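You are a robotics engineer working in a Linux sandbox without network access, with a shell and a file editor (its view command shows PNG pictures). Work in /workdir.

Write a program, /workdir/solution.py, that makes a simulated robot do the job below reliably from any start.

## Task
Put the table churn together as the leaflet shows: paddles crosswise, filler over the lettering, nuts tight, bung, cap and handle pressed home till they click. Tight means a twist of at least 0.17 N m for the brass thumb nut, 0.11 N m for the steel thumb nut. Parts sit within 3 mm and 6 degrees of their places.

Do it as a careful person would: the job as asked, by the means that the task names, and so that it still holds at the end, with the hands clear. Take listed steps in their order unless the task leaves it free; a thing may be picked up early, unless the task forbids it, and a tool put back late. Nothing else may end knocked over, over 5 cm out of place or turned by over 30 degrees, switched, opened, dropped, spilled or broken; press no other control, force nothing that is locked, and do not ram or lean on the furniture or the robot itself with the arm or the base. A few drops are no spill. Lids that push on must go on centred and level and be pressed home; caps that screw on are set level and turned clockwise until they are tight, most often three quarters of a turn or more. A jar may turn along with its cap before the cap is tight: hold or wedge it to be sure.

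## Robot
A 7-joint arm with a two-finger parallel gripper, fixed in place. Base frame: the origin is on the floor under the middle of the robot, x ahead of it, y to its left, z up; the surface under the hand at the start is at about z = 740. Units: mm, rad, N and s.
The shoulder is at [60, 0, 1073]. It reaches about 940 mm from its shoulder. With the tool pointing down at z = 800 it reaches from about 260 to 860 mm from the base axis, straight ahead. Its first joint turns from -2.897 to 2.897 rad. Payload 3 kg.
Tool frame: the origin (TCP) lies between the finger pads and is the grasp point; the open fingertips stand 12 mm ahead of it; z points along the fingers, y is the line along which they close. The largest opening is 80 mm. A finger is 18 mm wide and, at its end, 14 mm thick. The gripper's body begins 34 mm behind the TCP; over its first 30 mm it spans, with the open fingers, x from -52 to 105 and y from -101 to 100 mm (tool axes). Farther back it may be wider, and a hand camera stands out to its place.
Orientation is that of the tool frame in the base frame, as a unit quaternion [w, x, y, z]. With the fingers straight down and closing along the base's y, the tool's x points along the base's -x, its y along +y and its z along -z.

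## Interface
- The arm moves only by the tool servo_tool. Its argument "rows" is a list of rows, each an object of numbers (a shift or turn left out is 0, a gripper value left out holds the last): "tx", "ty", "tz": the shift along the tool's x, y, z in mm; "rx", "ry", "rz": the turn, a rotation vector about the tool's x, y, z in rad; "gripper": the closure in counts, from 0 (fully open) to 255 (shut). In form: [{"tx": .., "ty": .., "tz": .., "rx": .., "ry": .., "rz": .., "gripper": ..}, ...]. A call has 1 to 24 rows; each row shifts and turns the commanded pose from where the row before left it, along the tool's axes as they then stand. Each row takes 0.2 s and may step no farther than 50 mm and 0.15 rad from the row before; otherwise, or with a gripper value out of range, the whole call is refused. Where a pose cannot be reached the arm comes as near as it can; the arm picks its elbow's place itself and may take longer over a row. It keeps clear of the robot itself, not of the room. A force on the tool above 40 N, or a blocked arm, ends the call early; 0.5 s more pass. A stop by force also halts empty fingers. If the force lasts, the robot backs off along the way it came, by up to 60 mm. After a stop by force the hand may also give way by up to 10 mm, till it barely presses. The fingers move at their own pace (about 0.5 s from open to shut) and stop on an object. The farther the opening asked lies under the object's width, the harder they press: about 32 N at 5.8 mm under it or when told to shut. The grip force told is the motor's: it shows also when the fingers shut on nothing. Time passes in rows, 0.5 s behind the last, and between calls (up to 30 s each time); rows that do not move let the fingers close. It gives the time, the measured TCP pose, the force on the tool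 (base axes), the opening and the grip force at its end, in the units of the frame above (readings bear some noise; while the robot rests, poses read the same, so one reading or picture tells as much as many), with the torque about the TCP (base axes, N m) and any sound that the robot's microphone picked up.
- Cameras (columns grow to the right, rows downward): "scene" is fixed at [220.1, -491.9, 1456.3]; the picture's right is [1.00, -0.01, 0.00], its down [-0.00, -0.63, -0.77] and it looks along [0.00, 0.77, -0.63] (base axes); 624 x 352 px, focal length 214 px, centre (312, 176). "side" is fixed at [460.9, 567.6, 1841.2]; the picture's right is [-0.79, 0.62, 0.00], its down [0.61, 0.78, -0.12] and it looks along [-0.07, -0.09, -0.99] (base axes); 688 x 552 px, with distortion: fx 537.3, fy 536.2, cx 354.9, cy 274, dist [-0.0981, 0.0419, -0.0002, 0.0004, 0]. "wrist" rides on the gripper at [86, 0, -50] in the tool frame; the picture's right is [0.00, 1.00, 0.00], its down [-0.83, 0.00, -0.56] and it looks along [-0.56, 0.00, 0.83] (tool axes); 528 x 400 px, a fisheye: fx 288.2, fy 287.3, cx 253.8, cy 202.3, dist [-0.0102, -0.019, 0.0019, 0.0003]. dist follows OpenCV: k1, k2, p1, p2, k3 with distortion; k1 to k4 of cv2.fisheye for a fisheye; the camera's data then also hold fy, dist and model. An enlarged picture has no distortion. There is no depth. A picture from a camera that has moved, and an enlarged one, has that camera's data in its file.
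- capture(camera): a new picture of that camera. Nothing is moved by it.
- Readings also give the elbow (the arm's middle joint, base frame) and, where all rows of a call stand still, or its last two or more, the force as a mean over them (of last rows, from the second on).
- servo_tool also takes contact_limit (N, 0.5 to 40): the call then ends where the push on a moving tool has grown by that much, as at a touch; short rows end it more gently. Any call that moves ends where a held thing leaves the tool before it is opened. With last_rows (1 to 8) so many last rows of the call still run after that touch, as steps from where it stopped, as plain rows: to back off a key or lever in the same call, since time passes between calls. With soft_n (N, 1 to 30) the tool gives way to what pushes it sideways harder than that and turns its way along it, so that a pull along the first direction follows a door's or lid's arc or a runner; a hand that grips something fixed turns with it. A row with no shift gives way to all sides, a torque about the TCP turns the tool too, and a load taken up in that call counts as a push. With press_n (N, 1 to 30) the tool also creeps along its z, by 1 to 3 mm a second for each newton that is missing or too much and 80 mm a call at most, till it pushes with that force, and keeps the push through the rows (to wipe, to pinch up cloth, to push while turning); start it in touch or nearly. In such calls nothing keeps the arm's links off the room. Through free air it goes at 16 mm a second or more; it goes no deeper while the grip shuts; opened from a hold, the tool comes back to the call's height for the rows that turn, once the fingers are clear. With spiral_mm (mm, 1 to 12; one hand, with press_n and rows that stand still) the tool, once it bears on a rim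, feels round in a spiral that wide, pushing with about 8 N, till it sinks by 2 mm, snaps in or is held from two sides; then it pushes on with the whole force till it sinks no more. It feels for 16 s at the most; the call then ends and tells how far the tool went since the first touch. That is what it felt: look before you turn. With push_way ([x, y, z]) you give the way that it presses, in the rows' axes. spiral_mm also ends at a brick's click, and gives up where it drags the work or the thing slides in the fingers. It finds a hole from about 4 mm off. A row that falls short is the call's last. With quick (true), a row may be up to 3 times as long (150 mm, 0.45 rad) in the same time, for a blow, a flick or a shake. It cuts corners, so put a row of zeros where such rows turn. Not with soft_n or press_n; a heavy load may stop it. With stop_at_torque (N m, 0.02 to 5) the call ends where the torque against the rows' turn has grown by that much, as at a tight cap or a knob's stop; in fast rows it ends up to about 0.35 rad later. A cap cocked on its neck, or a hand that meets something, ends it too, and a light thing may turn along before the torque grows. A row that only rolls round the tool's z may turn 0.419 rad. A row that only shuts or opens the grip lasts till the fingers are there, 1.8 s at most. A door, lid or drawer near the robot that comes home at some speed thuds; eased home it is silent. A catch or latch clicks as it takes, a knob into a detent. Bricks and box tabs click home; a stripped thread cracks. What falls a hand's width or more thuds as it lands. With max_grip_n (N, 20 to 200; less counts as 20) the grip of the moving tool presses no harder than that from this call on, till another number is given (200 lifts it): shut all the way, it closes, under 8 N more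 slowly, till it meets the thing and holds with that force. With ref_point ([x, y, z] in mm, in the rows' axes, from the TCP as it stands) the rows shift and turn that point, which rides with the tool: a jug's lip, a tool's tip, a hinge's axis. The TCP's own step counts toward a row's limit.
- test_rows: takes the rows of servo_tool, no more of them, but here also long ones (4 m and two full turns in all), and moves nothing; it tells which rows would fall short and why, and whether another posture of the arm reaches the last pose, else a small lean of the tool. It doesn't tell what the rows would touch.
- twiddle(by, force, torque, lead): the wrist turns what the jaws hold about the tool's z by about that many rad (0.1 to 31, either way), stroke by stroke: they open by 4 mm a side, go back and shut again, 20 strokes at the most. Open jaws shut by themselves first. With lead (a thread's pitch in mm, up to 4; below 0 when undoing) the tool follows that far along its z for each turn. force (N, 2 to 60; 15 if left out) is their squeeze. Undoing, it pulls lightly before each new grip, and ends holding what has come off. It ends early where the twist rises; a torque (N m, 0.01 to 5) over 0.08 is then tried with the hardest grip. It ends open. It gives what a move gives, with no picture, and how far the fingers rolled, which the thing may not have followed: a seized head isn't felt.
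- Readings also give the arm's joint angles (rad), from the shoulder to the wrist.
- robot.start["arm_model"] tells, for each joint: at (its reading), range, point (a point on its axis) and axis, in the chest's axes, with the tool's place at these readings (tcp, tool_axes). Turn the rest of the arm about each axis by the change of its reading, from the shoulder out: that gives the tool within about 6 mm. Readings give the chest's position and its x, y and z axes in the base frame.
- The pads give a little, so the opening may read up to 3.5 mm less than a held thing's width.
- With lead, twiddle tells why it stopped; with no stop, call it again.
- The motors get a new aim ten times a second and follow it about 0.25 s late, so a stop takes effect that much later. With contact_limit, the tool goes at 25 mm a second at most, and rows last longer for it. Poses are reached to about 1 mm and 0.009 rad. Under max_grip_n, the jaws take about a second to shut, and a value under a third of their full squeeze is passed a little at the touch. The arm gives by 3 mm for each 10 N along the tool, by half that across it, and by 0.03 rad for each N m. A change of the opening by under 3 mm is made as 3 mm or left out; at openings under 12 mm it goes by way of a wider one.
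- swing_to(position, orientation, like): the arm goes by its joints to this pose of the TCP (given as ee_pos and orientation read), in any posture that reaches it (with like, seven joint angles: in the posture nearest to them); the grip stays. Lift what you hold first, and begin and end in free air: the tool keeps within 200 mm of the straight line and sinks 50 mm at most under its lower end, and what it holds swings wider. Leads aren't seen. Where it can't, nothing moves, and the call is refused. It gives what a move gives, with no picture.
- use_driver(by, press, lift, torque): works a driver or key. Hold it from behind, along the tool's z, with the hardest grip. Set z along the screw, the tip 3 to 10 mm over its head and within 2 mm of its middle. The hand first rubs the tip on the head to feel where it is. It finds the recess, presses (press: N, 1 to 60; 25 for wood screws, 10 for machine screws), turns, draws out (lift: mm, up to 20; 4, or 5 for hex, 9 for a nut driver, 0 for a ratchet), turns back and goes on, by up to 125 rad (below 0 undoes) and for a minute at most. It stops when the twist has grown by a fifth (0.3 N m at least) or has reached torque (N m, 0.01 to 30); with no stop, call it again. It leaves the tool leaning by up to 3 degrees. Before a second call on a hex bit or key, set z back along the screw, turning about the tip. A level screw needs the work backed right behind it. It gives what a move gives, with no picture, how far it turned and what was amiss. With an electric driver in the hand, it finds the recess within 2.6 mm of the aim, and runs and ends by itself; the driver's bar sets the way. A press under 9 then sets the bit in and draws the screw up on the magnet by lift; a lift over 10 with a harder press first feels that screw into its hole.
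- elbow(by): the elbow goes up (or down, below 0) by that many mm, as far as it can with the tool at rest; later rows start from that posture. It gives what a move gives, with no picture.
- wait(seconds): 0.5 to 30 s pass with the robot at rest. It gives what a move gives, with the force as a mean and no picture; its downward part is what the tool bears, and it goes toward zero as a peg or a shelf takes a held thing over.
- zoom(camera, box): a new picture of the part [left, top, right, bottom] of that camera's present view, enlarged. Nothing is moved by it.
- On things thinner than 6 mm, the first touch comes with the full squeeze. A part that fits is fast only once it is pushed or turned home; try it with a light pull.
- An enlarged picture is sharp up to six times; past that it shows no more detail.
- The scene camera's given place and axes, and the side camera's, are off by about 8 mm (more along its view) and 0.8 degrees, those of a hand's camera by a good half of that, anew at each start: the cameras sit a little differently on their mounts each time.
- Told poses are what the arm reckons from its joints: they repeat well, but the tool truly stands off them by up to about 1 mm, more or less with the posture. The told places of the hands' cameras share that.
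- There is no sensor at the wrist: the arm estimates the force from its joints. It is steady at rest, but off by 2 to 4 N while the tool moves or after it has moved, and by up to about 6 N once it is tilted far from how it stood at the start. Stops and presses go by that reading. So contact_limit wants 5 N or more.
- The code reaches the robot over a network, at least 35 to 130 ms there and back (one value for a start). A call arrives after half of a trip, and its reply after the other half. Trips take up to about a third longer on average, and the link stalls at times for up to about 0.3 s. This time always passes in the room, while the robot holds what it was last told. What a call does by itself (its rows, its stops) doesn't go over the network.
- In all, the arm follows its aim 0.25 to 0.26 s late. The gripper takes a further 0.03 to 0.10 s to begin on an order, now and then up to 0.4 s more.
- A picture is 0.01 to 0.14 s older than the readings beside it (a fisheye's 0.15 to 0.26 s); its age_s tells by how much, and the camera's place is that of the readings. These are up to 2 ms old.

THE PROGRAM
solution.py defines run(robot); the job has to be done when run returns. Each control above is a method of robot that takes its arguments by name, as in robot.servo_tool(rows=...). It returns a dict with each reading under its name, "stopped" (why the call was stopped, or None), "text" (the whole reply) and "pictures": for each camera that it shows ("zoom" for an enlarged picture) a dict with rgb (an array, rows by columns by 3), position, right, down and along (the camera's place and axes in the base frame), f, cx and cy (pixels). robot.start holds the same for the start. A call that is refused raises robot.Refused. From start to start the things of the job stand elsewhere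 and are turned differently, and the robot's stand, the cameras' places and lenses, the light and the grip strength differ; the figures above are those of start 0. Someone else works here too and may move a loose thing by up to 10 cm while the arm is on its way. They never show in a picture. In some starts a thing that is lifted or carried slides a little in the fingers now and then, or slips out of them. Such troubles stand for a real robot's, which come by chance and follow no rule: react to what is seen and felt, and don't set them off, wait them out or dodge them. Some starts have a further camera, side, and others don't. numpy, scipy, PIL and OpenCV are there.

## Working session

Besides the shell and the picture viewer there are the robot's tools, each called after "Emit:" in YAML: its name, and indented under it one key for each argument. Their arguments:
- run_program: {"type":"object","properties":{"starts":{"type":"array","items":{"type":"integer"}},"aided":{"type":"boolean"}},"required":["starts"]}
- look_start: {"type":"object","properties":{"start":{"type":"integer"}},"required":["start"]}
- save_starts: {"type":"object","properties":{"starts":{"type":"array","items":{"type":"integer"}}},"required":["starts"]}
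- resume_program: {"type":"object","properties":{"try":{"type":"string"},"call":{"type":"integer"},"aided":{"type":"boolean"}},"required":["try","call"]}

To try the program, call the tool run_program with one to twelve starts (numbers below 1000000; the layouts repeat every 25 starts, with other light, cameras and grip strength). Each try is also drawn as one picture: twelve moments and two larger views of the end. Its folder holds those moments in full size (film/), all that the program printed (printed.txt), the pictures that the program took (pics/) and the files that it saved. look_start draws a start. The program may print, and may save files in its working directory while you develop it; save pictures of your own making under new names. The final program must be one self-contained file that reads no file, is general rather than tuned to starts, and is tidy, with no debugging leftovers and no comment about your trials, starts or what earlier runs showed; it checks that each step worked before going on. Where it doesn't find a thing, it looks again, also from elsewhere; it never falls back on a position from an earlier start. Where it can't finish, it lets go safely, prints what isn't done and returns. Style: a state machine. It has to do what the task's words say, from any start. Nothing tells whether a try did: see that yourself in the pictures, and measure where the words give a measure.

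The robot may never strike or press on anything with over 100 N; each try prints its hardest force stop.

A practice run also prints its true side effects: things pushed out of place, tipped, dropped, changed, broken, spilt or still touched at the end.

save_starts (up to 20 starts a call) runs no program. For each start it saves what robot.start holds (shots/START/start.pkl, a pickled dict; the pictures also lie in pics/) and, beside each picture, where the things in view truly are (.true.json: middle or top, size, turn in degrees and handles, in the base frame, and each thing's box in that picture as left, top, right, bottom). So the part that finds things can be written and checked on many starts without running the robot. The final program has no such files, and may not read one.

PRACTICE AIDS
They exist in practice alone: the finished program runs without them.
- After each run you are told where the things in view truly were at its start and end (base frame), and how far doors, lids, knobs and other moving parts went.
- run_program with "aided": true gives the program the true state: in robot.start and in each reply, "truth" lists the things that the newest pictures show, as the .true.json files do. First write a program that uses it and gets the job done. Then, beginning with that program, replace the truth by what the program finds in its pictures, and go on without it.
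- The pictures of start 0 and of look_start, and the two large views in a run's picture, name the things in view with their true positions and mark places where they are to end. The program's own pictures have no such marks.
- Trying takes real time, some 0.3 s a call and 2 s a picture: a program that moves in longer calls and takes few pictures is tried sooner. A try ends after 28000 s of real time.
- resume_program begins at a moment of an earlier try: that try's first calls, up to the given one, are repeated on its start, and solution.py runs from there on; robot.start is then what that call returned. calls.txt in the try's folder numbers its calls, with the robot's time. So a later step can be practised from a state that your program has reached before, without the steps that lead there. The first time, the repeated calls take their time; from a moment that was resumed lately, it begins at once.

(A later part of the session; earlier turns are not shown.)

```bash
cd /workdir; cat src/p3_arm.py src/p4_parts.py
```

```text
# ---------------------------------------------------------------- the arm

SHOULDER = np.array([60.0, 0.0, 1073.0])
UPPER_ARM, FOREARM, FULL_STRETCH, EASY_STRETCH = 326.6, 392.8, 712.0, 700.0
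TWIST_RANGE = (-2.0, 3.57)
DOWN = turn(Y, np.pi)
OPEN, TIPS = 80.0, 12.0
UPPER_HAND = (Block((20, 94), (-18, 18), (-90, -45)), Block((94, 107), (-18, 18), (-90, -60)),
              Block((-52, -20), (-50, 50), (-100, -45)), Block((-62, 62), (-104, 104), (-150, -100)))


def bearing(point):
    return np.arctan2(point[1] - SHOULDER[1], point[0] - SHOULDER[0])


def distance_out(point):
    return np.hypot(point[0] - SHOULDER[0], point[1] - SHOULDER[1])


def place_at(angle, distance, z=TABLE):
    return SHOULDER * (1, 1, 0) + distance * heading(angle) + z * Z


def pointing_down(place, yaw, lean=0.0):
    """A tool pose; at yaw = bearing the camera is on the robot's side, and a lean lowers it."""
    return standing(place, yaw) @ turn(Y, -lean) @ DOWN


def arm_points(tool):
    """Flange, wrist and elbow with the elbow up, and the bend between forearm and tool."""
    along = tool[:3, 2]
    flange = tool[:3, 3] - 207 * along
    out = heading(bearing(flange))
    wrist = flange - 88 * unit(np.cross(along, np.cross(Z, out)))
    span = np.linalg.norm(wrist - SHOULDER)
    slope = np.arcsin((wrist[2] - SHOULDER[2]) / span)
    slope -= np.arccos(min(1, (span ** 2 + FOREARM ** 2 - UPPER_ARM ** 2) / (2 * span * FOREARM)))
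    elbow = wrist - FOREARM * (np.cos(slope) * out + np.sin(slope) * Z)
    return flange, wrist, elbow, slope - 0.21 - np.arctan2(along[2], along @ out)


def stretch(tool):
    return np.linalg.norm(arm_points(tool)[1] - SHOULDER)


def to_polar(tool):
    """Bearing, distance, height, twist about the vertical and the two tilts of a tool pose."""
    place = tool[:3, 3]
    axes = (turn(Z, -bearing(place)) @ tool @ DOWN)[:3, :3]
    tilt = unit(np.cross(Z, axes[:, 2])) * tilt_of(axes)
    twist = wrapped(yaw_of(rotation(-tilt) @ axes) - np.mean(TWIST_RANGE)) + np.mean(TWIST_RANGE)
    return np.array([bearing(place), distance_out(place), place[2], twist, *tilt[:2]])


def from_polar(polar):
    angle, distance, z, twist, *tilt = polar
    return standing(place_at(angle, distance, z), angle) @ pose(axes=rotation([*tilt, 0])) @ turn(Z, twist) @ DOWN


def in_reach(tool, limit=FULL_STRETCH):
    return (270 < stretch(tool) <= limit and arm_points(tool)[3] > -0.42
            and TWIST_RANGE[0] < to_polar(tool)[3] < TWIST_RANGE[1])


def drawn_in(tool, limit):
    """The pose moved toward the shoulder's axis as far as the arm is too short for it."""
    for _ in range(3):
        tool = shifted(tool, -max(stretch(tool) - limit, 0) * heading(bearing(tool[:3, 3])))
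    return tool


def arc(start, goal, limit):
    """The way round the shoulder from start to goal."""
    a, b = to_polar(start), to_polar(goal)
    b[0] = a[0] + wrapped(b[0] - a[0])
    return lambda share: drawn_in(from_polar(a + share * (b - a)), limit)


def straight(start, goal):
    swing = rotation_vector(start[:3, :3].T @ goal[:3, :3])
    return lambda share: pose(start[:3, 3] + share * (goal[:3, 3] - start[:3, 3]), start[:3, :3] @ rotation(share * swing))


def gap(a, b):
    """Distance and angle between two poses."""
    return np.linalg.norm(a[:3, 3] - b[:3, 3]), np.linalg.norm(rotation_vector(a[:3, :3].T @ b[:3, :3]))


def rows_through(poses):
    steps = [inverse(a) @ b for a, b in zip(poses, poses[1:])]
    return [dict(zip(('tx', 'ty', 'tz', 'rx', 'ry', 'rz'), map(float, (*s[:3, 3], *rotation_vector(s[:3, :3])))))
            for s in steps]


@lru_cache(maxsize=None)
def hand_boxes(opening):
    return np.array([(b.x, b.y, b.z) for b in (*hand_shape(opening).solids, *UPPER_HAND)], float)


def height_over_table(tool, opening):
    return tool[2, 3] + (hand_boxes(round(opening)) * tool[2, :3, None]).min(2).sum(1).min() - TABLE


def clearance(tool, opening, cloud, load=None):
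    """The least distance of hand, wrist and load from the obstacle points and the table."""
    boxes, least = hand_boxes(round(opening)), height_over_table(tool, opening) + 1
    if load is not None:
        boxes = np.concatenate([boxes, [np.c_[load.min(0), load.max(0)]]])
        least = min(least, apply(tool, load)[:, 2].min() - TABLE)
    cloud = cloud[np.linalg.norm(cloud - tool[:3, 3], axis=1) < 420]
    local = apply(inverse(tool), cloud)
    local = local[((local > boxes[..., 0].min(0) - 30) & (local < boxes[..., 1].max(0) + 30)).all(1), None]
    outside = np.maximum(np.maximum(boxes[..., 0] - local, local - boxes[..., 1]), 0)
    least = min(least, np.sqrt((outside ** 2).sum(2).min(initial=30 ** 2)))
    joints = [tool[:3, 3] - 150 * tool[:3, 2], *arm_points(tool)[:3]]
    for a, b, radius in zip(joints, joints[1:], (55, 65, 75)):
        share = np.clip((cloud - a) @ (b - a) / ((b - a) @ (b - a)), 0, 1)[:, None]
        least = min(least, np.linalg.norm(cloud - a - share * (b - a), axis=1).min(initial=1e3) - radius)
    return least


class Arm:
    """Moves the robot and takes its pictures."""

    def __init__(self, robot):
        self.robot = robot
        self.lens = robot.start['pictures']['wrist']
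        self._note(robot.start)
        self.told_mount = inverse(self.tool) @ self._camera(self.lens)
        if 'arm_model' in robot.start:
            axes = squared_up(np.array(robot.start['arm_model']['tool_axes']) @ robot.start['chest axes']).T
            self.told_mount = inverse(pose(self.tool[:3, 3], axes)) @ self._camera(self.lens)
        self.mount = self.told_mount.copy()

    @staticmethod
    def _camera(picture):
        return pose(picture['position'], squared_up([picture['right'], picture['down'], picture['along']]).T)

    def _note(self, reply):
        w, x, y, z = reply['orientation']
        self.reply, self.tool = reply, pose(reply['ee_pos'], Rotation.from_quat([x, y, z, w]).as_matrix())
        self.opening = reply['grip_width']

    def call(self, control, **arguments):
        try:
            self._note(getattr(self.robot, control)(**arguments))
        except self.robot.Refused as refusal:
            raise Trouble(f'{control} was refused: {refusal}') from refusal
        return self.reply

    def grip(self, opening, **options):
        self.call('servo_tool', rows=[{'gripper': round(255 * (1 - min(opening, OPEN) / OPEN))}, {}], **options)

    def follow(self, path, speed=42.0, rest=1):
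        """Runs along a path in free air, easing in and out; speed is in mm a row."""
        shares = np.linspace(0, 1, 17)
        poses = [path(share) for share in shares]
        costs = np.cumsum([0] + [max(np.divide(gap(a, b), (speed, 0.13))) + 1e-6 for a, b in zip(poses, poses[1:])])
        calls = int(np.ceil(costs[-1] / 17))
        paces = np.r_[0, 0.25, 0.6, np.ones(max(0, int(np.ceil(costs[-1] / calls - 1.7)))), 0.6, 0.25]
        for index in range(calls):
            marks = np.interp((index + paces.cumsum() / paces.sum()) / calls * costs[-1], costs, shares)
            stopped = self.call('servo_tool', rows=rows_through([path(mark) for mark in marks]) + [{}] * rest)['stopped']
            if stopped:
                raise Trouble(f'a move was stopped: {stopped}')

    def move(self, goal, speed=20.0, rest=3):
        self.follow(straight(self.tool, goal), speed, rest)

    def lift_elbow(self):
        if abs(self.reply['joint angles'][2]) > 0.6:
            self.call('elbow', by=60.0)

    def swing(self, goal):
        """Goes by the joints, high over the table, into the plain posture with the elbow up."""
        angle, _, _, twist, *_ = to_polar(goal)
        x, y, z, w = Rotation.from_matrix(goal[:3, :3]).as_quat().tolist()
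        self.call('swing_to', position=goal[:3, 3].tolist(), orientation=[w, x, y, z],
                  like=[float(angle), 0.3, 0.0, 1.9, 0.0, 1.0, float(-twist)])

    def travel(self, goal, cloud, load=None):
        """Goes up, across and down, no higher than the obstacles ask."""
        limit = max(EASY_STRETCH, min(stretch(self.tool), 718), stretch(goal))
        for height in max(self.tool[2, 3], goal[2, 3]) + np.arange(0, 320, 20):
            a, b = (shifted(end, (height - end[2, 3]) * Z) for end in (self.tool, goal))
            across = arc(a, b, limit)
            count = int(max(np.divide(gap(a, b), (14, 0.12)))) + 2
            if all(clearance(across(share), self.opening, cloud, load) > 12 for share in np.linspace(0, 1, count)):
                break
        for end in (across(0), across(1)):
            if max(np.divide(gap(self.tool, end), (2, 0.02))) > 1 and gap(end, goal)[0] > 8:
                self.follow(arc(self.tool, end, limit))
                self.lift_elbow()
        self.follow(arc(self.tool, goal, limit + 1), rest=3)
        self.lift_elbow()
        if max(np.divide(gap(self.tool, goal), (5, 0.04))) > 1:
            raise Trouble('the arm fell short of its goal')

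    def feel(self, goal, limit=7.0, step=1.0):
        """Creeps toward the goal and tells whether it touched something on the way."""
        count = max(1, int(np.ceil(max(np.divide(gap(self.tool, goal), (step, 0.02))))))
        path = straight(self.tool, goal)
        rows = rows_through([path(share) for share in np.linspace(0, 1, count + 1)])
        for first in range(0, count, 24):
            if self.call('servo_tool', rows=rows[first:first + 24], contact_limit=limit)['stopped']:
                return True
        return False

    def viewpoint(self, target, distance, yaw, slant):
        """The tool pose that looks at the target from that far, slanted so much from the vertical."""
        tool = pointing_down(target, yaw, slant - tilt_of(self.mount))
        return shifted(tool, target - apply(tool @ self.mount, distance * Z))

    def look(self, points=None, load=None):
        """An enlarged picture that takes in the points, or the widest one; a load is a shape and its pose in the hand."""
        frame, size, middle = np.array(self.lens['rgb'].shape[1::-1]), 380.0, np.array([self.lens['cx'], self.lens['cy']])
        if points is not None:
            seen = apply(inverse(self.tool @ self.mount), points)
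            off_axis = np.arctan2(np.linalg.norm(seen[:, :2], axis=1), seen[:, 2])
            pixels = np.clip(middle + self.lens['f'] * off_axis[:, None] * unit(seen[:, :2]), 0, frame)
            size, middle = np.clip(np.ptp(pixels, axis=0).max(), 88, size), (pixels.min(0) + pixels.max(0)) / 2
        corner = np.clip(middle - size / 2, 0, frame - size)
        picture = self.robot.zoom(camera='wrist', box=[float(v) for v in (*corner, *(corner + size))])['pictures']['zoom']
        self.tool = pose(self.tool[:3, 3], (self._camera(picture) @ inverse(self.told_mount))[:3, :3])
        return View(picture, self.tool, self.opening, self.mount, load)


# ---------------------------------------------------------------- the parts and the leaflet's steps

@dataclass
class Pinch:
    """Where a leaning hand may take a part; with no axis to close along, the part is round there."""
    point: tuple
    width: float
    axis: np.ndarray = None
    play: float = 0.0       # how far off that axis the fingers may close on an upright part


@dataclass(eq=False)
class Kind:
    """A sort of part and how it is gripped, in its own axes."""
    name: str
    shape: Shape
    tint: tuple             # of its main body, against the table's colour
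    area: float             # that it covers on the table
    symmetry: int = 0       # how often it matches itself in a turn; 0 if it is round
    width: float = 0.0      # between the fingers, for a grip from straight above
    grip: tuple = (0, 0)    # (x, z) of the tool's point in that grip
    grip_turns: int = 24    # how many ways round the fingers may take it so
    pinches: tuple = ()
    falls: tuple = ()       # (pitch, roll) of the other attitudes in which it comes to rest
    likeness: tuple = ()    # turns after which it looks nearly the same

    def turns(self, count):
        """So many turns to the full circle, as far as they differ for this kind."""
        return around(max(1, count // self.symmetry), 2 * np.pi / self.symmetry) if self.symmetry else np.zeros(1)


def round_kind(name, shape, tint, area, width, grip, waist, falls, symmetry=0, likeness=()):
    return Kind(name, shape, tint, area, symmetry, width, (0, grip), 24, (Pinch((0, 0, waist), width),), falls, likeness)


PALE_WOOD, DARK_WOOD, BRASS, STEEL = (0.16, 0.3, -0.1), (0.46, 0.32, -0.9), (0.25, 0.65, -0.5), (0.03, 0.03, -0.4)
ON_SIDE, ON_HEAD = (QUARTER, 0), (np.pi, 0)
CROCK = Kind('crock', crock_shape(), (0.5, 0.42, -0.9), 14000, 2)
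HOLDER = Kind('spindle holder', holder_shape(), (0.3, 0.28, -0.45), 3700, 4)
SPINDLE = Kind('spindle', spindle_shape(), STEEL, 1500, 4, 10, (0, 128), 4,
               (Pinch((0, 0, 120), 10, X), Pinch((0, 0, 120), 10, Y)), ((1.61, 0),))
PADDLE = Kind('paddle', paddle_shape(), PALE_WOOD, 1300, 2, 24, (0, 22), 2,
              (Pinch((0, 0, 16), 24, Y, 0.5), *[Pinch((x, 0, 12), *way) for x in (-36, 36) for way in ((8, Y), (24, Z))]),
              ((QUARTER, QUARTER), (QUARTER, QUARTER + 0.16), (QUARTER, QUARTER - 0.16), ON_SIDE))
LID = Kind('lid', lid_shape(), PALE_WOOD, 13500, 1, 26, (30, 21.5), 2,
           (Pinch((20, 0, 20), 26, Y), Pinch((-20, 0, 20), 26, Y), Pinch((0, POST_Y, 34), 8)))
WHEEL = Kind('wheel', wheel_shape(), (0.8, 0.15, -1.0), 3600, 1, 20, (0, 21), 2,
             (Pinch((0, 0, 19), 20, Y, 0.5),), (), (-QUARTER, QUARTER, np.pi))
COLLAR = round_kind('collar', collar_shape(), DARK_WOOD, 550, 25.8, 15, 7, (ON_SIDE,))
BRASS_NUT = round_kind('brass nut', nut_shape(11.2, 14), BRASS, 420, 22, 16, 8, (ON_SIDE, ON_HEAD))
STEEL_NUT = round_kind('steel nut', nut_shape(10.5, 12), STEEL, 370, 20.5, 15, 7, (ON_SIDE, ON_HEAD))
BUNG = round_kind('bung', bung_shape(), PALE_WOOD, 680, 29, 24, 16, (ON_SIDE, ON_HEAD))
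PINION = round_kind('pinion', pinion_shape(), BRASS, 600, 21, 22, 15, (ON_SIDE, (1.85, 0), ON_HEAD), 4, (-np.pi / 6, np.pi / 6))
CAP = round_kind('cap', cap_shape(), (0.2, 0.1, -1.3), 280, 18, 16, 8, (ON_SIDE, ON_HEAD))
HANDLE = round_kind('handle', handle_shape(), DARK_WOOD, 800, 21, 35, 30, ((1.46, 0),))
STUD = stud_shape()


@dataclass(eq=False)
class Thing:
    kind: Kind
    frame: np.ndarray
    mounted: bool = False

    @property
    def place(self):
        return self.frame[:3, 3]

    @property
    def cloud(self):
        return apply(self.frame, self.kind.shape.cloud)


class Finish(Enum):
    REST = auto()       # set down on its seat
    SLIDE = auto()      # let go on the spindle, to slide down to its seat
    PRESS = auto()      # pressed home till it clicks
    RUN_DOWN = auto()   # turned till it nearly bears, so that the lid stays level
    TIGHTEN = auto()    # turned till it is tight, and its fellow after it


@dataclass
class Step:
    """A part goes to its seat on a base; it meets peg or hole at the height entry, both in the base's axes."""
    name: str
    kind: Kind
    base: Kind
    seat: tuple
    entry: float
    finish: Finish = Finish.REST
    proud: float = 0.0      # how far over its seat the fingers leave it
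    torque: float = 0.0


FOOT, LID_SEAT = 8.0, 100.0
STEPS = (
    Step('spindle', SPINDLE, CROCK, (0, 0, FOOT), BEARING_TOP),
    Step('first paddle', PADDLE, SPINDLE, (0, 0, FLANGE[1]), SPINDLE_LENGTH, Finish.SLIDE, 79),
    Step('collar', COLLAR, SPINDLE, (0, 0, FLANGE[1] + 24), SPINDLE_LENGTH, Finish.SLIDE, 62),
    Step('second paddle', PADDLE, SPINDLE, (0, 0, FLANGE[1] + 38), SPINDLE_LENGTH, Finish.SLIDE, 41),
    Step('lid', LID, CROCK, (0, 0, LID_SEAT), FOOT + SPINDLE_LENGTH),
    Step('first brass nut', BRASS_NUT, LID, (STUD_X, 0, LUG_TOP), STUD_TOP - LID_SEAT, Finish.RUN_DOWN, 6.4),
    Step('second brass nut', BRASS_NUT, LID, (-STUD_X, 0, LUG_TOP), STUD_TOP - LID_SEAT, Finish.TIGHTEN, 6.4, 0.17),
    Step('bung', BUNG, LID, (0, FILLER_Y, 0), DISC_TOP, Finish.PRESS, 3),
    Step('pinion', PINION, SPINDLE, (0, 0, LID_SEAT + BAR_TOP - FOOT), SPINDLE_LENGTH),
    Step('cap', CAP, SPINDLE, (0, 0, 139.5), SPINDLE_LENGTH, Finish.PRESS, 3),
    Step('wheel', WHEEL, LID, (0, POST_Y, POST_BOSS), POST_TOP),
    Step('steel nut', STEEL_NUT, LID, (0, POST_Y, POST_BOSS + WHEEL_HUB), POST_TOP, Finish.TIGHTEN, 6, 0.11),
    Step('handle', HANDLE, WHEEL, (CRANK_X, 0, CRANK_BOSS), CRANK_TOP, Finish.PRESS, 3),
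)
```

```bash
cd /workdir; cat src/p5_table.py; sed -n 1,260p src/p6_job.py
```

```text
# ---------------------------------------------------------------- what lies on the table

def tints(colours, white):
    """Red over green, green over blue and lightness, as logarithms against the table's colour."""
    red, green, blue = np.moveaxis(np.log((colours + 8) / (white + 8)), -1, 0)
    return np.stack([red - green, green - blue, green], -1)


def table_white(views):
    pixels = np.vstack([cv2.blur(view.image, (5, 5))[:320:6, ::6].reshape(-1, 3) for view in views])
    return np.median(pixels[pixels[:, 2] > np.percentile(pixels[:, 2], 65)], 0)


def disc(radius):
    return cv2.getStructuringElement(cv2.MORPH_ELLIPSE, (2 * radius + 1,) * 2)


def bare_table(view, white):
    """The mask of the pixels that show the bare table."""
    tint = tints(cv2.GaussianBlur(view.image, (0, 0), 1.0), white)
    slope = np.hypot(*np.gradient(tint[..., 2]))
    marked = (np.hypot(tint[..., 0], tint[..., 1]) > 0.15) | (tint[..., 2] < -0.9) | (slope > 0.035)
    height, width = marked.shape
    coarse = np.stack(np.meshgrid(np.arange(2, width, 4), np.arange(2, height, 4)), -1)
    open_view = view.shows(view.on_level(coarse, TABLE).reshape(-1, 3), margin=0).reshape(coarse.shape[:2])
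    open_view = cv2.resize(cv2.erode(np.uint8(open_view), disc(3)), (width, height), interpolation=cv2.INTER_NEAREST)
    plain = open_view & (1 - cv2.morphologyEx(np.uint8(marked), cv2.MORPH_CLOSE, disc(3)))
    _, labels, stats, _ = cv2.connectedComponentsWithStats(plain, connectivity=4)
    return np.uint8(plain & (stats[labels, cv2.CC_STAT_AREA] > 7000))


class TableMap:
    """A grid over the table: what no view showed bare is covered, till a known thing explains it."""
    CELL, HALF = 2.0, 1100.0

    def __init__(self, views, white):
        bare = np.zeros((int(2 * self.HALF / self.CELL),) * 2, np.uint8)
        for view in views:
            corners = np.float32([(0, 0), (1, 0), (1, 1), (0, 1)]) * np.float32(view.image.shape[1::-1])
            warp = cv2.getPerspectiveTransform(corners, np.float32(self.cells(view.on_level(corners, TABLE + 9))))
            bare |= cv2.warpPerspective(bare_table(view, white), warp, bare.shape, flags=cv2.INTER_NEAREST)
        _, labels = cv2.connectedComponents(bare, connectivity=4)
        self.covered = np.uint8(labels != np.bincount(labels[bare > 0], minlength=2).argmax())

    def cells(self, points):
        return (points[..., :2] - SHOULDER[:2] + self.HALF) / self.CELL

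    def cover(self, points, grid=None):
        """Whether the table is covered at each of the points."""
        cells = np.clip(np.round(self.cells(points)).astype(int), 0, len(self.covered) - 1)
        return (self.covered if grid is None else grid)[cells[..., 1], cells[..., 0]] > 0

    def patches(self):
        """The points of each covered patch in reach that is small enough to be a part, largest first."""
        covered = cv2.morphologyEx(self.covered, cv2.MORPH_OPEN, disc(1))
        _, labels, stats, _ = cv2.connectedComponentsWithStats(covered, connectivity=4)
        areas, patches = stats[:, cv2.CC_STAT_AREA] * self.CELL ** 2, []
        for label in np.argsort(-areas):
            if 70 < areas[label] < 45000:
                flat = np.argwhere(labels == label)[:, ::-1] * self.CELL - self.HALF + SHOULDER[:2]
                patches.append(np.c_[flat, np.full(len(flat), TABLE)])
        return [patch for patch in patches if 250 < distance_out(patch.mean(0)) < 960]

    def explain(self, thing):
        hull = cv2.convexHull(np.round(self.cells(thing.cloud)).astype(np.int32))
        cv2.fillConvexPoly(self.covered, hull, 0)
        cv2.polylines(self.covered, [hull], True, 0, 7)

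    def scenery(self):
        """Points over whatever else stands on the table, taken to rise steeply from its front edge."""
        distances = spaced(300, 1080, 7)
        points = np.array([place_at(a, distances[:, None]) for a in spaced(-np.pi, np.pi, 0.018)])
        covered = self.cover(points, cv2.morphologyEx(self.covered, cv2.MORPH_OPEN, disc(5)))
        depth = distances - np.maximum.accumulate(np.where(covered, -np.inf, distances), axis=1)
        top = points[covered & (depth < 280)] + np.minimum(10 + 1.4 * depth[covered & (depth < 280)], 270)[:, None] * Z
        return np.vstack([top, points[covered & (depth < 10)] + 5 * Z])


def footprint(thing):
    """The table's cells under a thing."""
    cells = np.unique(np.round(thing.cloud[:, :2] / TableMap.CELL), axis=0)
    return np.c_[cells * TableMap.CELL, np.full(len(cells), TABLE)]


def tint_match(view, kind, frame, white):
    """From 0 to 1: how well the colour at that pose suits the kind."""
    points = apply(frame, kind.shape.patch)
    points = points[view.shows(points)]
    if len(points) < 6:
        return 0.0
    tint = tints(np.median(view.colours(view.project(points)[None])[0], 0), white)
    return np.exp(-0.5 * np.linalg.norm((tint - kind.tint) / (0.25, 0.3, 0.9)) ** 2)


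def lettering(view, frame, others):
    """The share of blue on the crock's wall at its -y side, or None if the view doesn't face that."""
    ways = np.array([heading(a - QUARTER) for a in spaced(-0.55, 0.55, 0.015)])
    points = apply(frame, np.vstack([63.2 * ways + z * Z for z in spaced(18, 62, 1)]))
    shown = view.shows(points, [(CROCK.shape, frame), *others])
    if shown.mean() < 0.5 or unit(view.camera[:3, 3] - points.mean(0)) @ frame[:3, 1] > -0.25:
        return None
    colours = view.colours(view.project(points[shown])[None])[0]
    return np.mean(tints(colours, np.median(colours, 0))[:, :2].sum(1) < -0.3)


def on_table(kind, frame):
    """The pose raised or lowered till the part touches the table."""
    return shifted(frame, (TABLE - apply(frame, kind.shape.cloud)[:, 2].min()) * Z)


def resting_poses(kind, place, pitch, roll):
    """The part in that attitude, turned all ways, with its middle over the place."""
    frame = turn(Y, pitch) @ turn(Z, roll)
    frame = on_table(kind, shifted(frame, -apply(frame, kind.shape.middle)))
    count = max(24, round(np.ptp(kind.shape.cloud, axis=0).max() / 2))
    return [standing(place * (1, 1, 0), a) @ frame for a in (kind.turns(count) if pitch in (0, np.pi) else around(count))]


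def freedom(kind, frame):
    """How far a fit may shift and turn a part that rests on the table."""
    if abs(frame[2, 2]) < 0.99:
        return FREE, FREE, 1.0, 0.05, 0.05, 0.3
    return FREE, FREE, 0.5, FIXED, FIXED, 1.0 if kind.symmetry else FIXED


def locate_part(views, kind, starts, reach, spread, others):
    """Like locate, and then tells the part's pose from those that look nearly the same."""
    best = locate(views, kind.shape, starts, reach, spread, others)
    rivals = [fit(views, kind.shape, best[0] @ turn(Z, angle), spread, others) for angle in kind.likeness]
    return max([best, *rivals], key=lambda item: item[1])


def recognise(view, kind, patch, white, others, fallen):
    """The best pose of that kind within the patch, and how well edges and colour bear it out."""
    reach = 7 + np.sqrt(max(len(patch) * TableMap.CELL ** 2 - 1.5 * kind.area, 0.003 * kind.area))
    attitudes = [(0, 0), *kind.falls] if fallen or kind is HANDLE else [(0, 0)]
    starts = [resting_poses(kind, patch.mean(0), *attitude) for attitude in attitudes[kind is SPINDLE:]]
    frame, agreed = max((locate_part([view], kind, poses, reach, freedom(kind, poses[0]), others) for poses in starts),
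                        key=lambda item: item[1], default=(None, 0.0))
    return frame, agreed and agreed * (0.6 + 0.4 * tint_match(view, kind, frame, white))


# ---------------------------------------------------------------- the job

class State(Enum):
    SURVEY = auto()
    STUDY_CROCK = auto()
    NEXT_STEP = auto()
    FIND = auto()
    RESTAGE = auto()
    PICK = auto()
    MOUNT = auto()
    SECURE = auto()
    CHECK = auto()
    RECOVER = auto()
    FINISH = auto()
    END = auto()


PLAY = 9.0      # how much wider than a part the fingers open
HOVER = 45.0


def backed_off(tool, distance):
    return shifted(tool, -distance * tool[:3, 2])


def clear_of_table(tool):
    """The grasp backed off till the hand is clear of the table, or None if that loses the part."""
    back = max(3, (2.6 - height_over_table(tool, OPEN)) / -tool[2, 2])
    return backed_off(tool, back) if back < 11 else None


def righted(kind, frame, closing):
    """The poses nearer to upright that a turn about the fingers' closing axis gives, with their costs."""
    def raised(way, short=0.0):
        angle = np.arctan2(np.cross(way, Z) @ closing, way[2])
        return pose(axes=rotation((angle - np.sign(angle) * min(short, abs(angle))) * closing)) @ frame

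    axis = frame[:3, 2]
    if kind is SPINDLE:
        return []
    if abs(axis @ closing) > 0.7:
        return [(raised(side * frame[:3, 0]), 0) for side in (-1, 1)]
    if axis[2] < -0.6:
        return [(raised(side * np.cross(closing, axis), short), 200 * short) for side in (-1, 1) for short in (0, 0.2)]
    return [(raised(axis, short), 200 * short) for short in (0, 0.15)]


def settled(kind, frame):
    """The pose that a part takes when it is let go on the table."""
    return standing((*frame[:2, 3], TABLE), yaw_of(frame)) if tilt_of(frame) < 0.5 else on_table(kind, frame)


def box_round(point, half):
    return point + half * np.array([(a, b, c) for a in (-1, 1) for b in (-1, 1) for c in (-1, 1)])


def outline(shape, frame, margin):
    points = apply(frame, shape.cloud)
    return np.vstack([points + sign * margin * way for way in (X, Y) for sign in (-1, 1)])


@dataclass
class Grasp:
    tool: np.ndarray
    width: float
    cost: float


class Job:
    def __init__(self, robot):
        self.arm = Arm(robot)
        self.things = []
        self.scenery = np.zeros((0, 3))
        self.table = self.white = self.pads = None
        self.index = 0          # of the step in hand
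        self.part = None        # the thing that this step mounts
        self.held = None        # its pose in the tool frame while it is gripped
        self.grasp = None
        self.attempts = self.surveys = 0
        self.calibrated = False

    def run(self, state=State.SURVEY):
        while state is not State.END:
            try:
                state = getattr(self, state.name.lower())()
            except Trouble as trouble:
                print(f'{self.step.name}: {trouble}')
                state = State.RECOVER

    # ------------------------------------------------------------ what is known

    @property
    def step(self):
        return STEPS[min(self.index, len(STEPS) - 1)]

    def on_churn(self, kind):
        return next((t for t in self.things if t.mounted and t.kind is kind), None)

    def resting(self, *without):
        return [t for t in self.things if t not in without and (self.held is None or t is not self.part)]

    def cloud(self, *without):
        return np.vstack([self.scenery, *[t.cloud for t in self.resting(*without)]])

    def in_the_way(self, thing):
        """The other things near enough to hide some of this one."""
        return [(t.kind.shape, t.frame) for t in self.resting(thing) if np.linalg.norm(t.place - thing.place) < 250]

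    # ------------------------------------------------------------ choosing poses

    def load(self):
        return None if self.held is None else apply(self.held, self.part.kind.shape.cloud)

    def go(self, goal):
        self.arm.travel(goal, self.cloud(), self.load())

    @staticmethod
    def awkwardness(tool):
        return 4 * abs(to_polar(tool)[3] - 0.4) + 0.4 * max(0, stretch(tool) - 670) + 30 * tilt_of(tool @ DOWN) ** 2

    def ranked(self, tools, width, cloud, rise=HOVER, least=2.5):
        """The grasps that the hand can reach and leave backward without touching anything, best first."""
        grasps = []
        cloud = cloud[np.linalg.norm(cloud - tools[0][:3, 3], axis=1) < 480] if tools else cloud
        for tool in tools:
            if in_reach(tool) and in_reach(backed_off(tool, rise)):
                room = min(clearance(backed_off(tool, back), width + PLAY, cloud) for back in spaced(0, rise, 25))
                if room >= least:
                    grasps.append(Grasp(tool, width, self.awkwardness(tool) + 3 * max(0, 12 - room)))
        return sorted(grasps, key=lambda grasp: grasp.cost)

    def seats(self):
        """The poses in which the step's part may sit on the churn."""
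        step = self.step
        base = self.on_churn(step.base).frame
        seat = standing(apply(base, step.seat), yaw_of(base))
        if step.kind is PADDLE and self.on_churn(PADDLE):
            along = yaw_of(self.on_churn(PADDLE).frame) + QUARTER
            return [spun(seat, QUARTER * round((along - yaw_of(base)) / QUARTER) + a) for a in around(2)]
        if step.kind is WHEEL:
            return [spun(seat, side * a - QUARTER) for side in (-1, 1) for a in spaced(1.1, 1.8, 0.1)]
        return [spun(seat, a) for a in around({PADDLE: 4, PINION: 4, LID: 1}.get(step.kind, 24))]

    def mounting_poses(self, held):
        step = self.step
        tools = [shifted(seat, step.proud * Z) @ inverse(held) for seat in self.seats()]
        around_it = [t for t in self.things if t.kind is SPINDLE and step.base is SPINDLE]
        return self.ranked(tools, step.kind.width, self.cloud(self.part, *around_it), step.entry - step.seat[2] - step.proud + 10, 1.0)

    def direct_grasp(self, frame):
        """The best grasp of the part in that pose that also serves to mount it, if there is one."""
        kind, grasps = self.part.kind, []
        if tilt_of(frame) < 0.15:
            tools = [frame @ turn(Z, a) @ pose((-kind.grip[0], 0, kind.grip[1])) @ DOWN for a in around(kind.grip_turns)]
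            grasps = self.ranked(tools, kind.width, self.cloud(self.part))
        elif kind is SPINDLE:
            grasps = [grasp for grasp in self.leaning_grasps(frame) if grasp.tool[:3, 2] @ frame[:3, 2] < -0.6]
        return next((grasp for grasp in grasps if self.mounting_poses(inverse(grasp.tool) @ frame)), None)

    def leaning_grasps(self, frame):
        """The free grasps of the part in that pose, with the fingers closing level."""
        grasps, body = [], apply(frame, self.part.kind.shape.cloud)
        for pinch in self.part.kind.pinches:
            centre = apply(frame, pinch.point)
            across = np.cross(Z, frame[:3, 2]) if pinch.axis is None else frame[:3, :3] @ pinch.axis
            if abs(across[2]) > 0.72:
                continue
            play = spaced(-pinch.play, pinch.play, 0.25) if tilt_of(frame) < 0.15 else [0]
            yaws = [np.arctan2(across[1], across[0]) + side * QUARTER + a for side in (-1, 1) for a in play]
            yaws = around(24) if np.linalg.norm(across) < 0.2 else yaws
            tools = [clear_of_table(pointing_down(centre, yaw, lean)) for yaw in yaws for lean in spaced(-0.9, 0.9, 0.1)]
            cloud = np.vstack([self.cloud(self.part), body[np.linalg.norm(body - centre, axis=1) > 25]])
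            grasps += self.ranked([tool for tool in tools if tool is not None], pinch.width, cloud, 25)
        return sorted(grasps, key=lambda grasp: grasp.cost)

    def free_spots(self):
        """Places in easy reach where the part may be set down, the roomiest first."""
        shape = self.part.kind.shape
        reach = np.linalg.norm(shape.cloud - shape.middle, axis=1).max() + 12
        cloud, ring = self.cloud(self.part)[:, :2], np.array([heading(a) for a in around(16)])
        spots = [place_at(a, r) for a in spaced(-1.3, 2.1, 0.08) for r in spaced(440, 720, 40)]
        spots = [spot for spot in spots if not self.table.cover(spot + (reach + 50) * ring).any()]
        rooms = np.array([np.linalg.norm(cloud - spot[:2], axis=1).min() - reach for spot in spots])
        costs = [abs(distance_out(spot) - 590) + 0.3 * np.linalg.norm(spot - self.part.place) for spot in spots]
        return [spots[i] for i in np.argsort(costs - 4 * np.minimum(rooms, 80)) if rooms[i] > 0]

    def set_downs(self, frame, spots, right_it):
        """Grasps of the part in that pose, each with a pose on the table to which it brings the part."""
        kind, cloud, options = self.part.kind, self.cloud(self.part), []
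        for grasp in self.leaning_grasps(frame):
            for tipped, cost in righted(kind, frame, grasp.tool[:3, 1]) if right_it else [(frame, 0)]:
                tipped = on_table(kind, tipped)
                tool = tipped @ inverse(frame) @ grasp.tool
                if height_over_table(tool, OPEN) > -1 and tilt_of(tool @ DOWN) < 1.0:
                    options.append((cost + grasp.cost + 30 * tilt_of(tool @ DOWN) ** 2, grasp, tipped))
        for _, grasp, tipped in sorted(options, key=lambda option: option[0])[:4]:
            held = inverse(grasp.tool) @ frame
            for spot in spots:
                centred = shifted(tipped, -apply(tipped, kind.shape.middle) * (1, 1, 0))
                tools = [standing((*spot[:2], 3), a) @ centred @ inverse(held) for a in around(12)]
                for end in self.ranked(tools, grasp.width, cloud, 25)[:4]:
                    yield grasp, shifted(end.tool @ held, -3 * Z)

    def plan_restaging(self):
        """A grasp and a new pose on the table: nearer to upright, or else one from which that can be had."""
        kind, frame, spots = self.part.kind, self.part.frame, self.free_spots()[:10]
        for grasp, end in self.set_downs(frame, spots, True):
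            if tilt_of(end) > 0.5 or self.direct_grasp(settled(kind, end)):
                return grasp, end
        for grasp, end in islice(self.set_downs(frame, spots, False), 16):
            if self.direct_grasp(end) or next(self.set_downs(end, spots[:3], True), None):
                return grasp, end
        raise Trouble('there is no way to take the part')

    def look_at(self, points, distance, yaw, slant, others=()):
        """A picture of the points from the free place nearest to that yaw and slant."""
        arm, cloud, centre = self.arm, self.cloud(), (points.min(0) + points.max(0)) / 2
        wishes = sorted(((abs(wrapped(a)) + 2 * abs(s - slant), yaw + a, s) for a in around(24) for s in (0.1, 0.35, 0.6, 0.9)))
        for _, *angles in wishes:
            tool = arm.viewpoint(centre, distance, *angles)
            eye = (tool @ arm.mount)[:3, 3]
            if (in_reach(tool, EASY_STRETCH) and clearance(tool, arm.opening, cloud) > 20 and not any(
                    shape.hides(apply(inverse(frame), centre[None]), apply(inverse(frame), eye), 8)[0] for shape, frame in others)):
                self.go(tool)
                return arm.look(points)
        raise Trouble('there is no place to look from')

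    # ------------------------------------------------------------ taking stock

    def sweep(self, shift):
        """Wide pictures from straight above: a near ring all round, then a far ring over the table."""
        arm, views = self.arm, []

        def ring(distance, angles):
            for angle in sorted(angles, reverse=bool(bearing(arm.tool[:3, 3]) > np.mean(angles))):
                tool = arm.viewpoint(place_at(angle, distance), 400, angle + QUARTER, 0.05)
                if not views:
                    self.go(shifted(arm.tool, max(0, tool[2, 3] - arm.tool[2, 3]) * Z))
                    arm.swing(tool)
                self.go(tool)
                views.append(arm.look())

        arm.grip(OPEN)
        ring(570, np.linspace(-0.9, 1.8, 6) + shift)
        self.white = table_white(views)
        table = TableMap(views, self.white)
        ring(760, [a for a in spaced(-1.2, 2.0, 0.4) + shift if table.cover(box_round(place_at(a, 650), 60)).mean() < 0.6])
        return views

    def missing(self):
        kinds = [CROCK, HOLDER] + [step.kind for step in STEPS]
        for thing in self.things:
            kinds.remove(thing.kind)
        return kinds

    def identify(self, patches):
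        """Looks closely at each patch and shares the missing kinds out among them."""
        kinds, known = self.missing(), [(t.kind.shape, t.frame) for t in self.things]
        frames, scores = {}, np.zeros((len(patches), len(kinds)))
        for row, patch in enumerate(patches):
```

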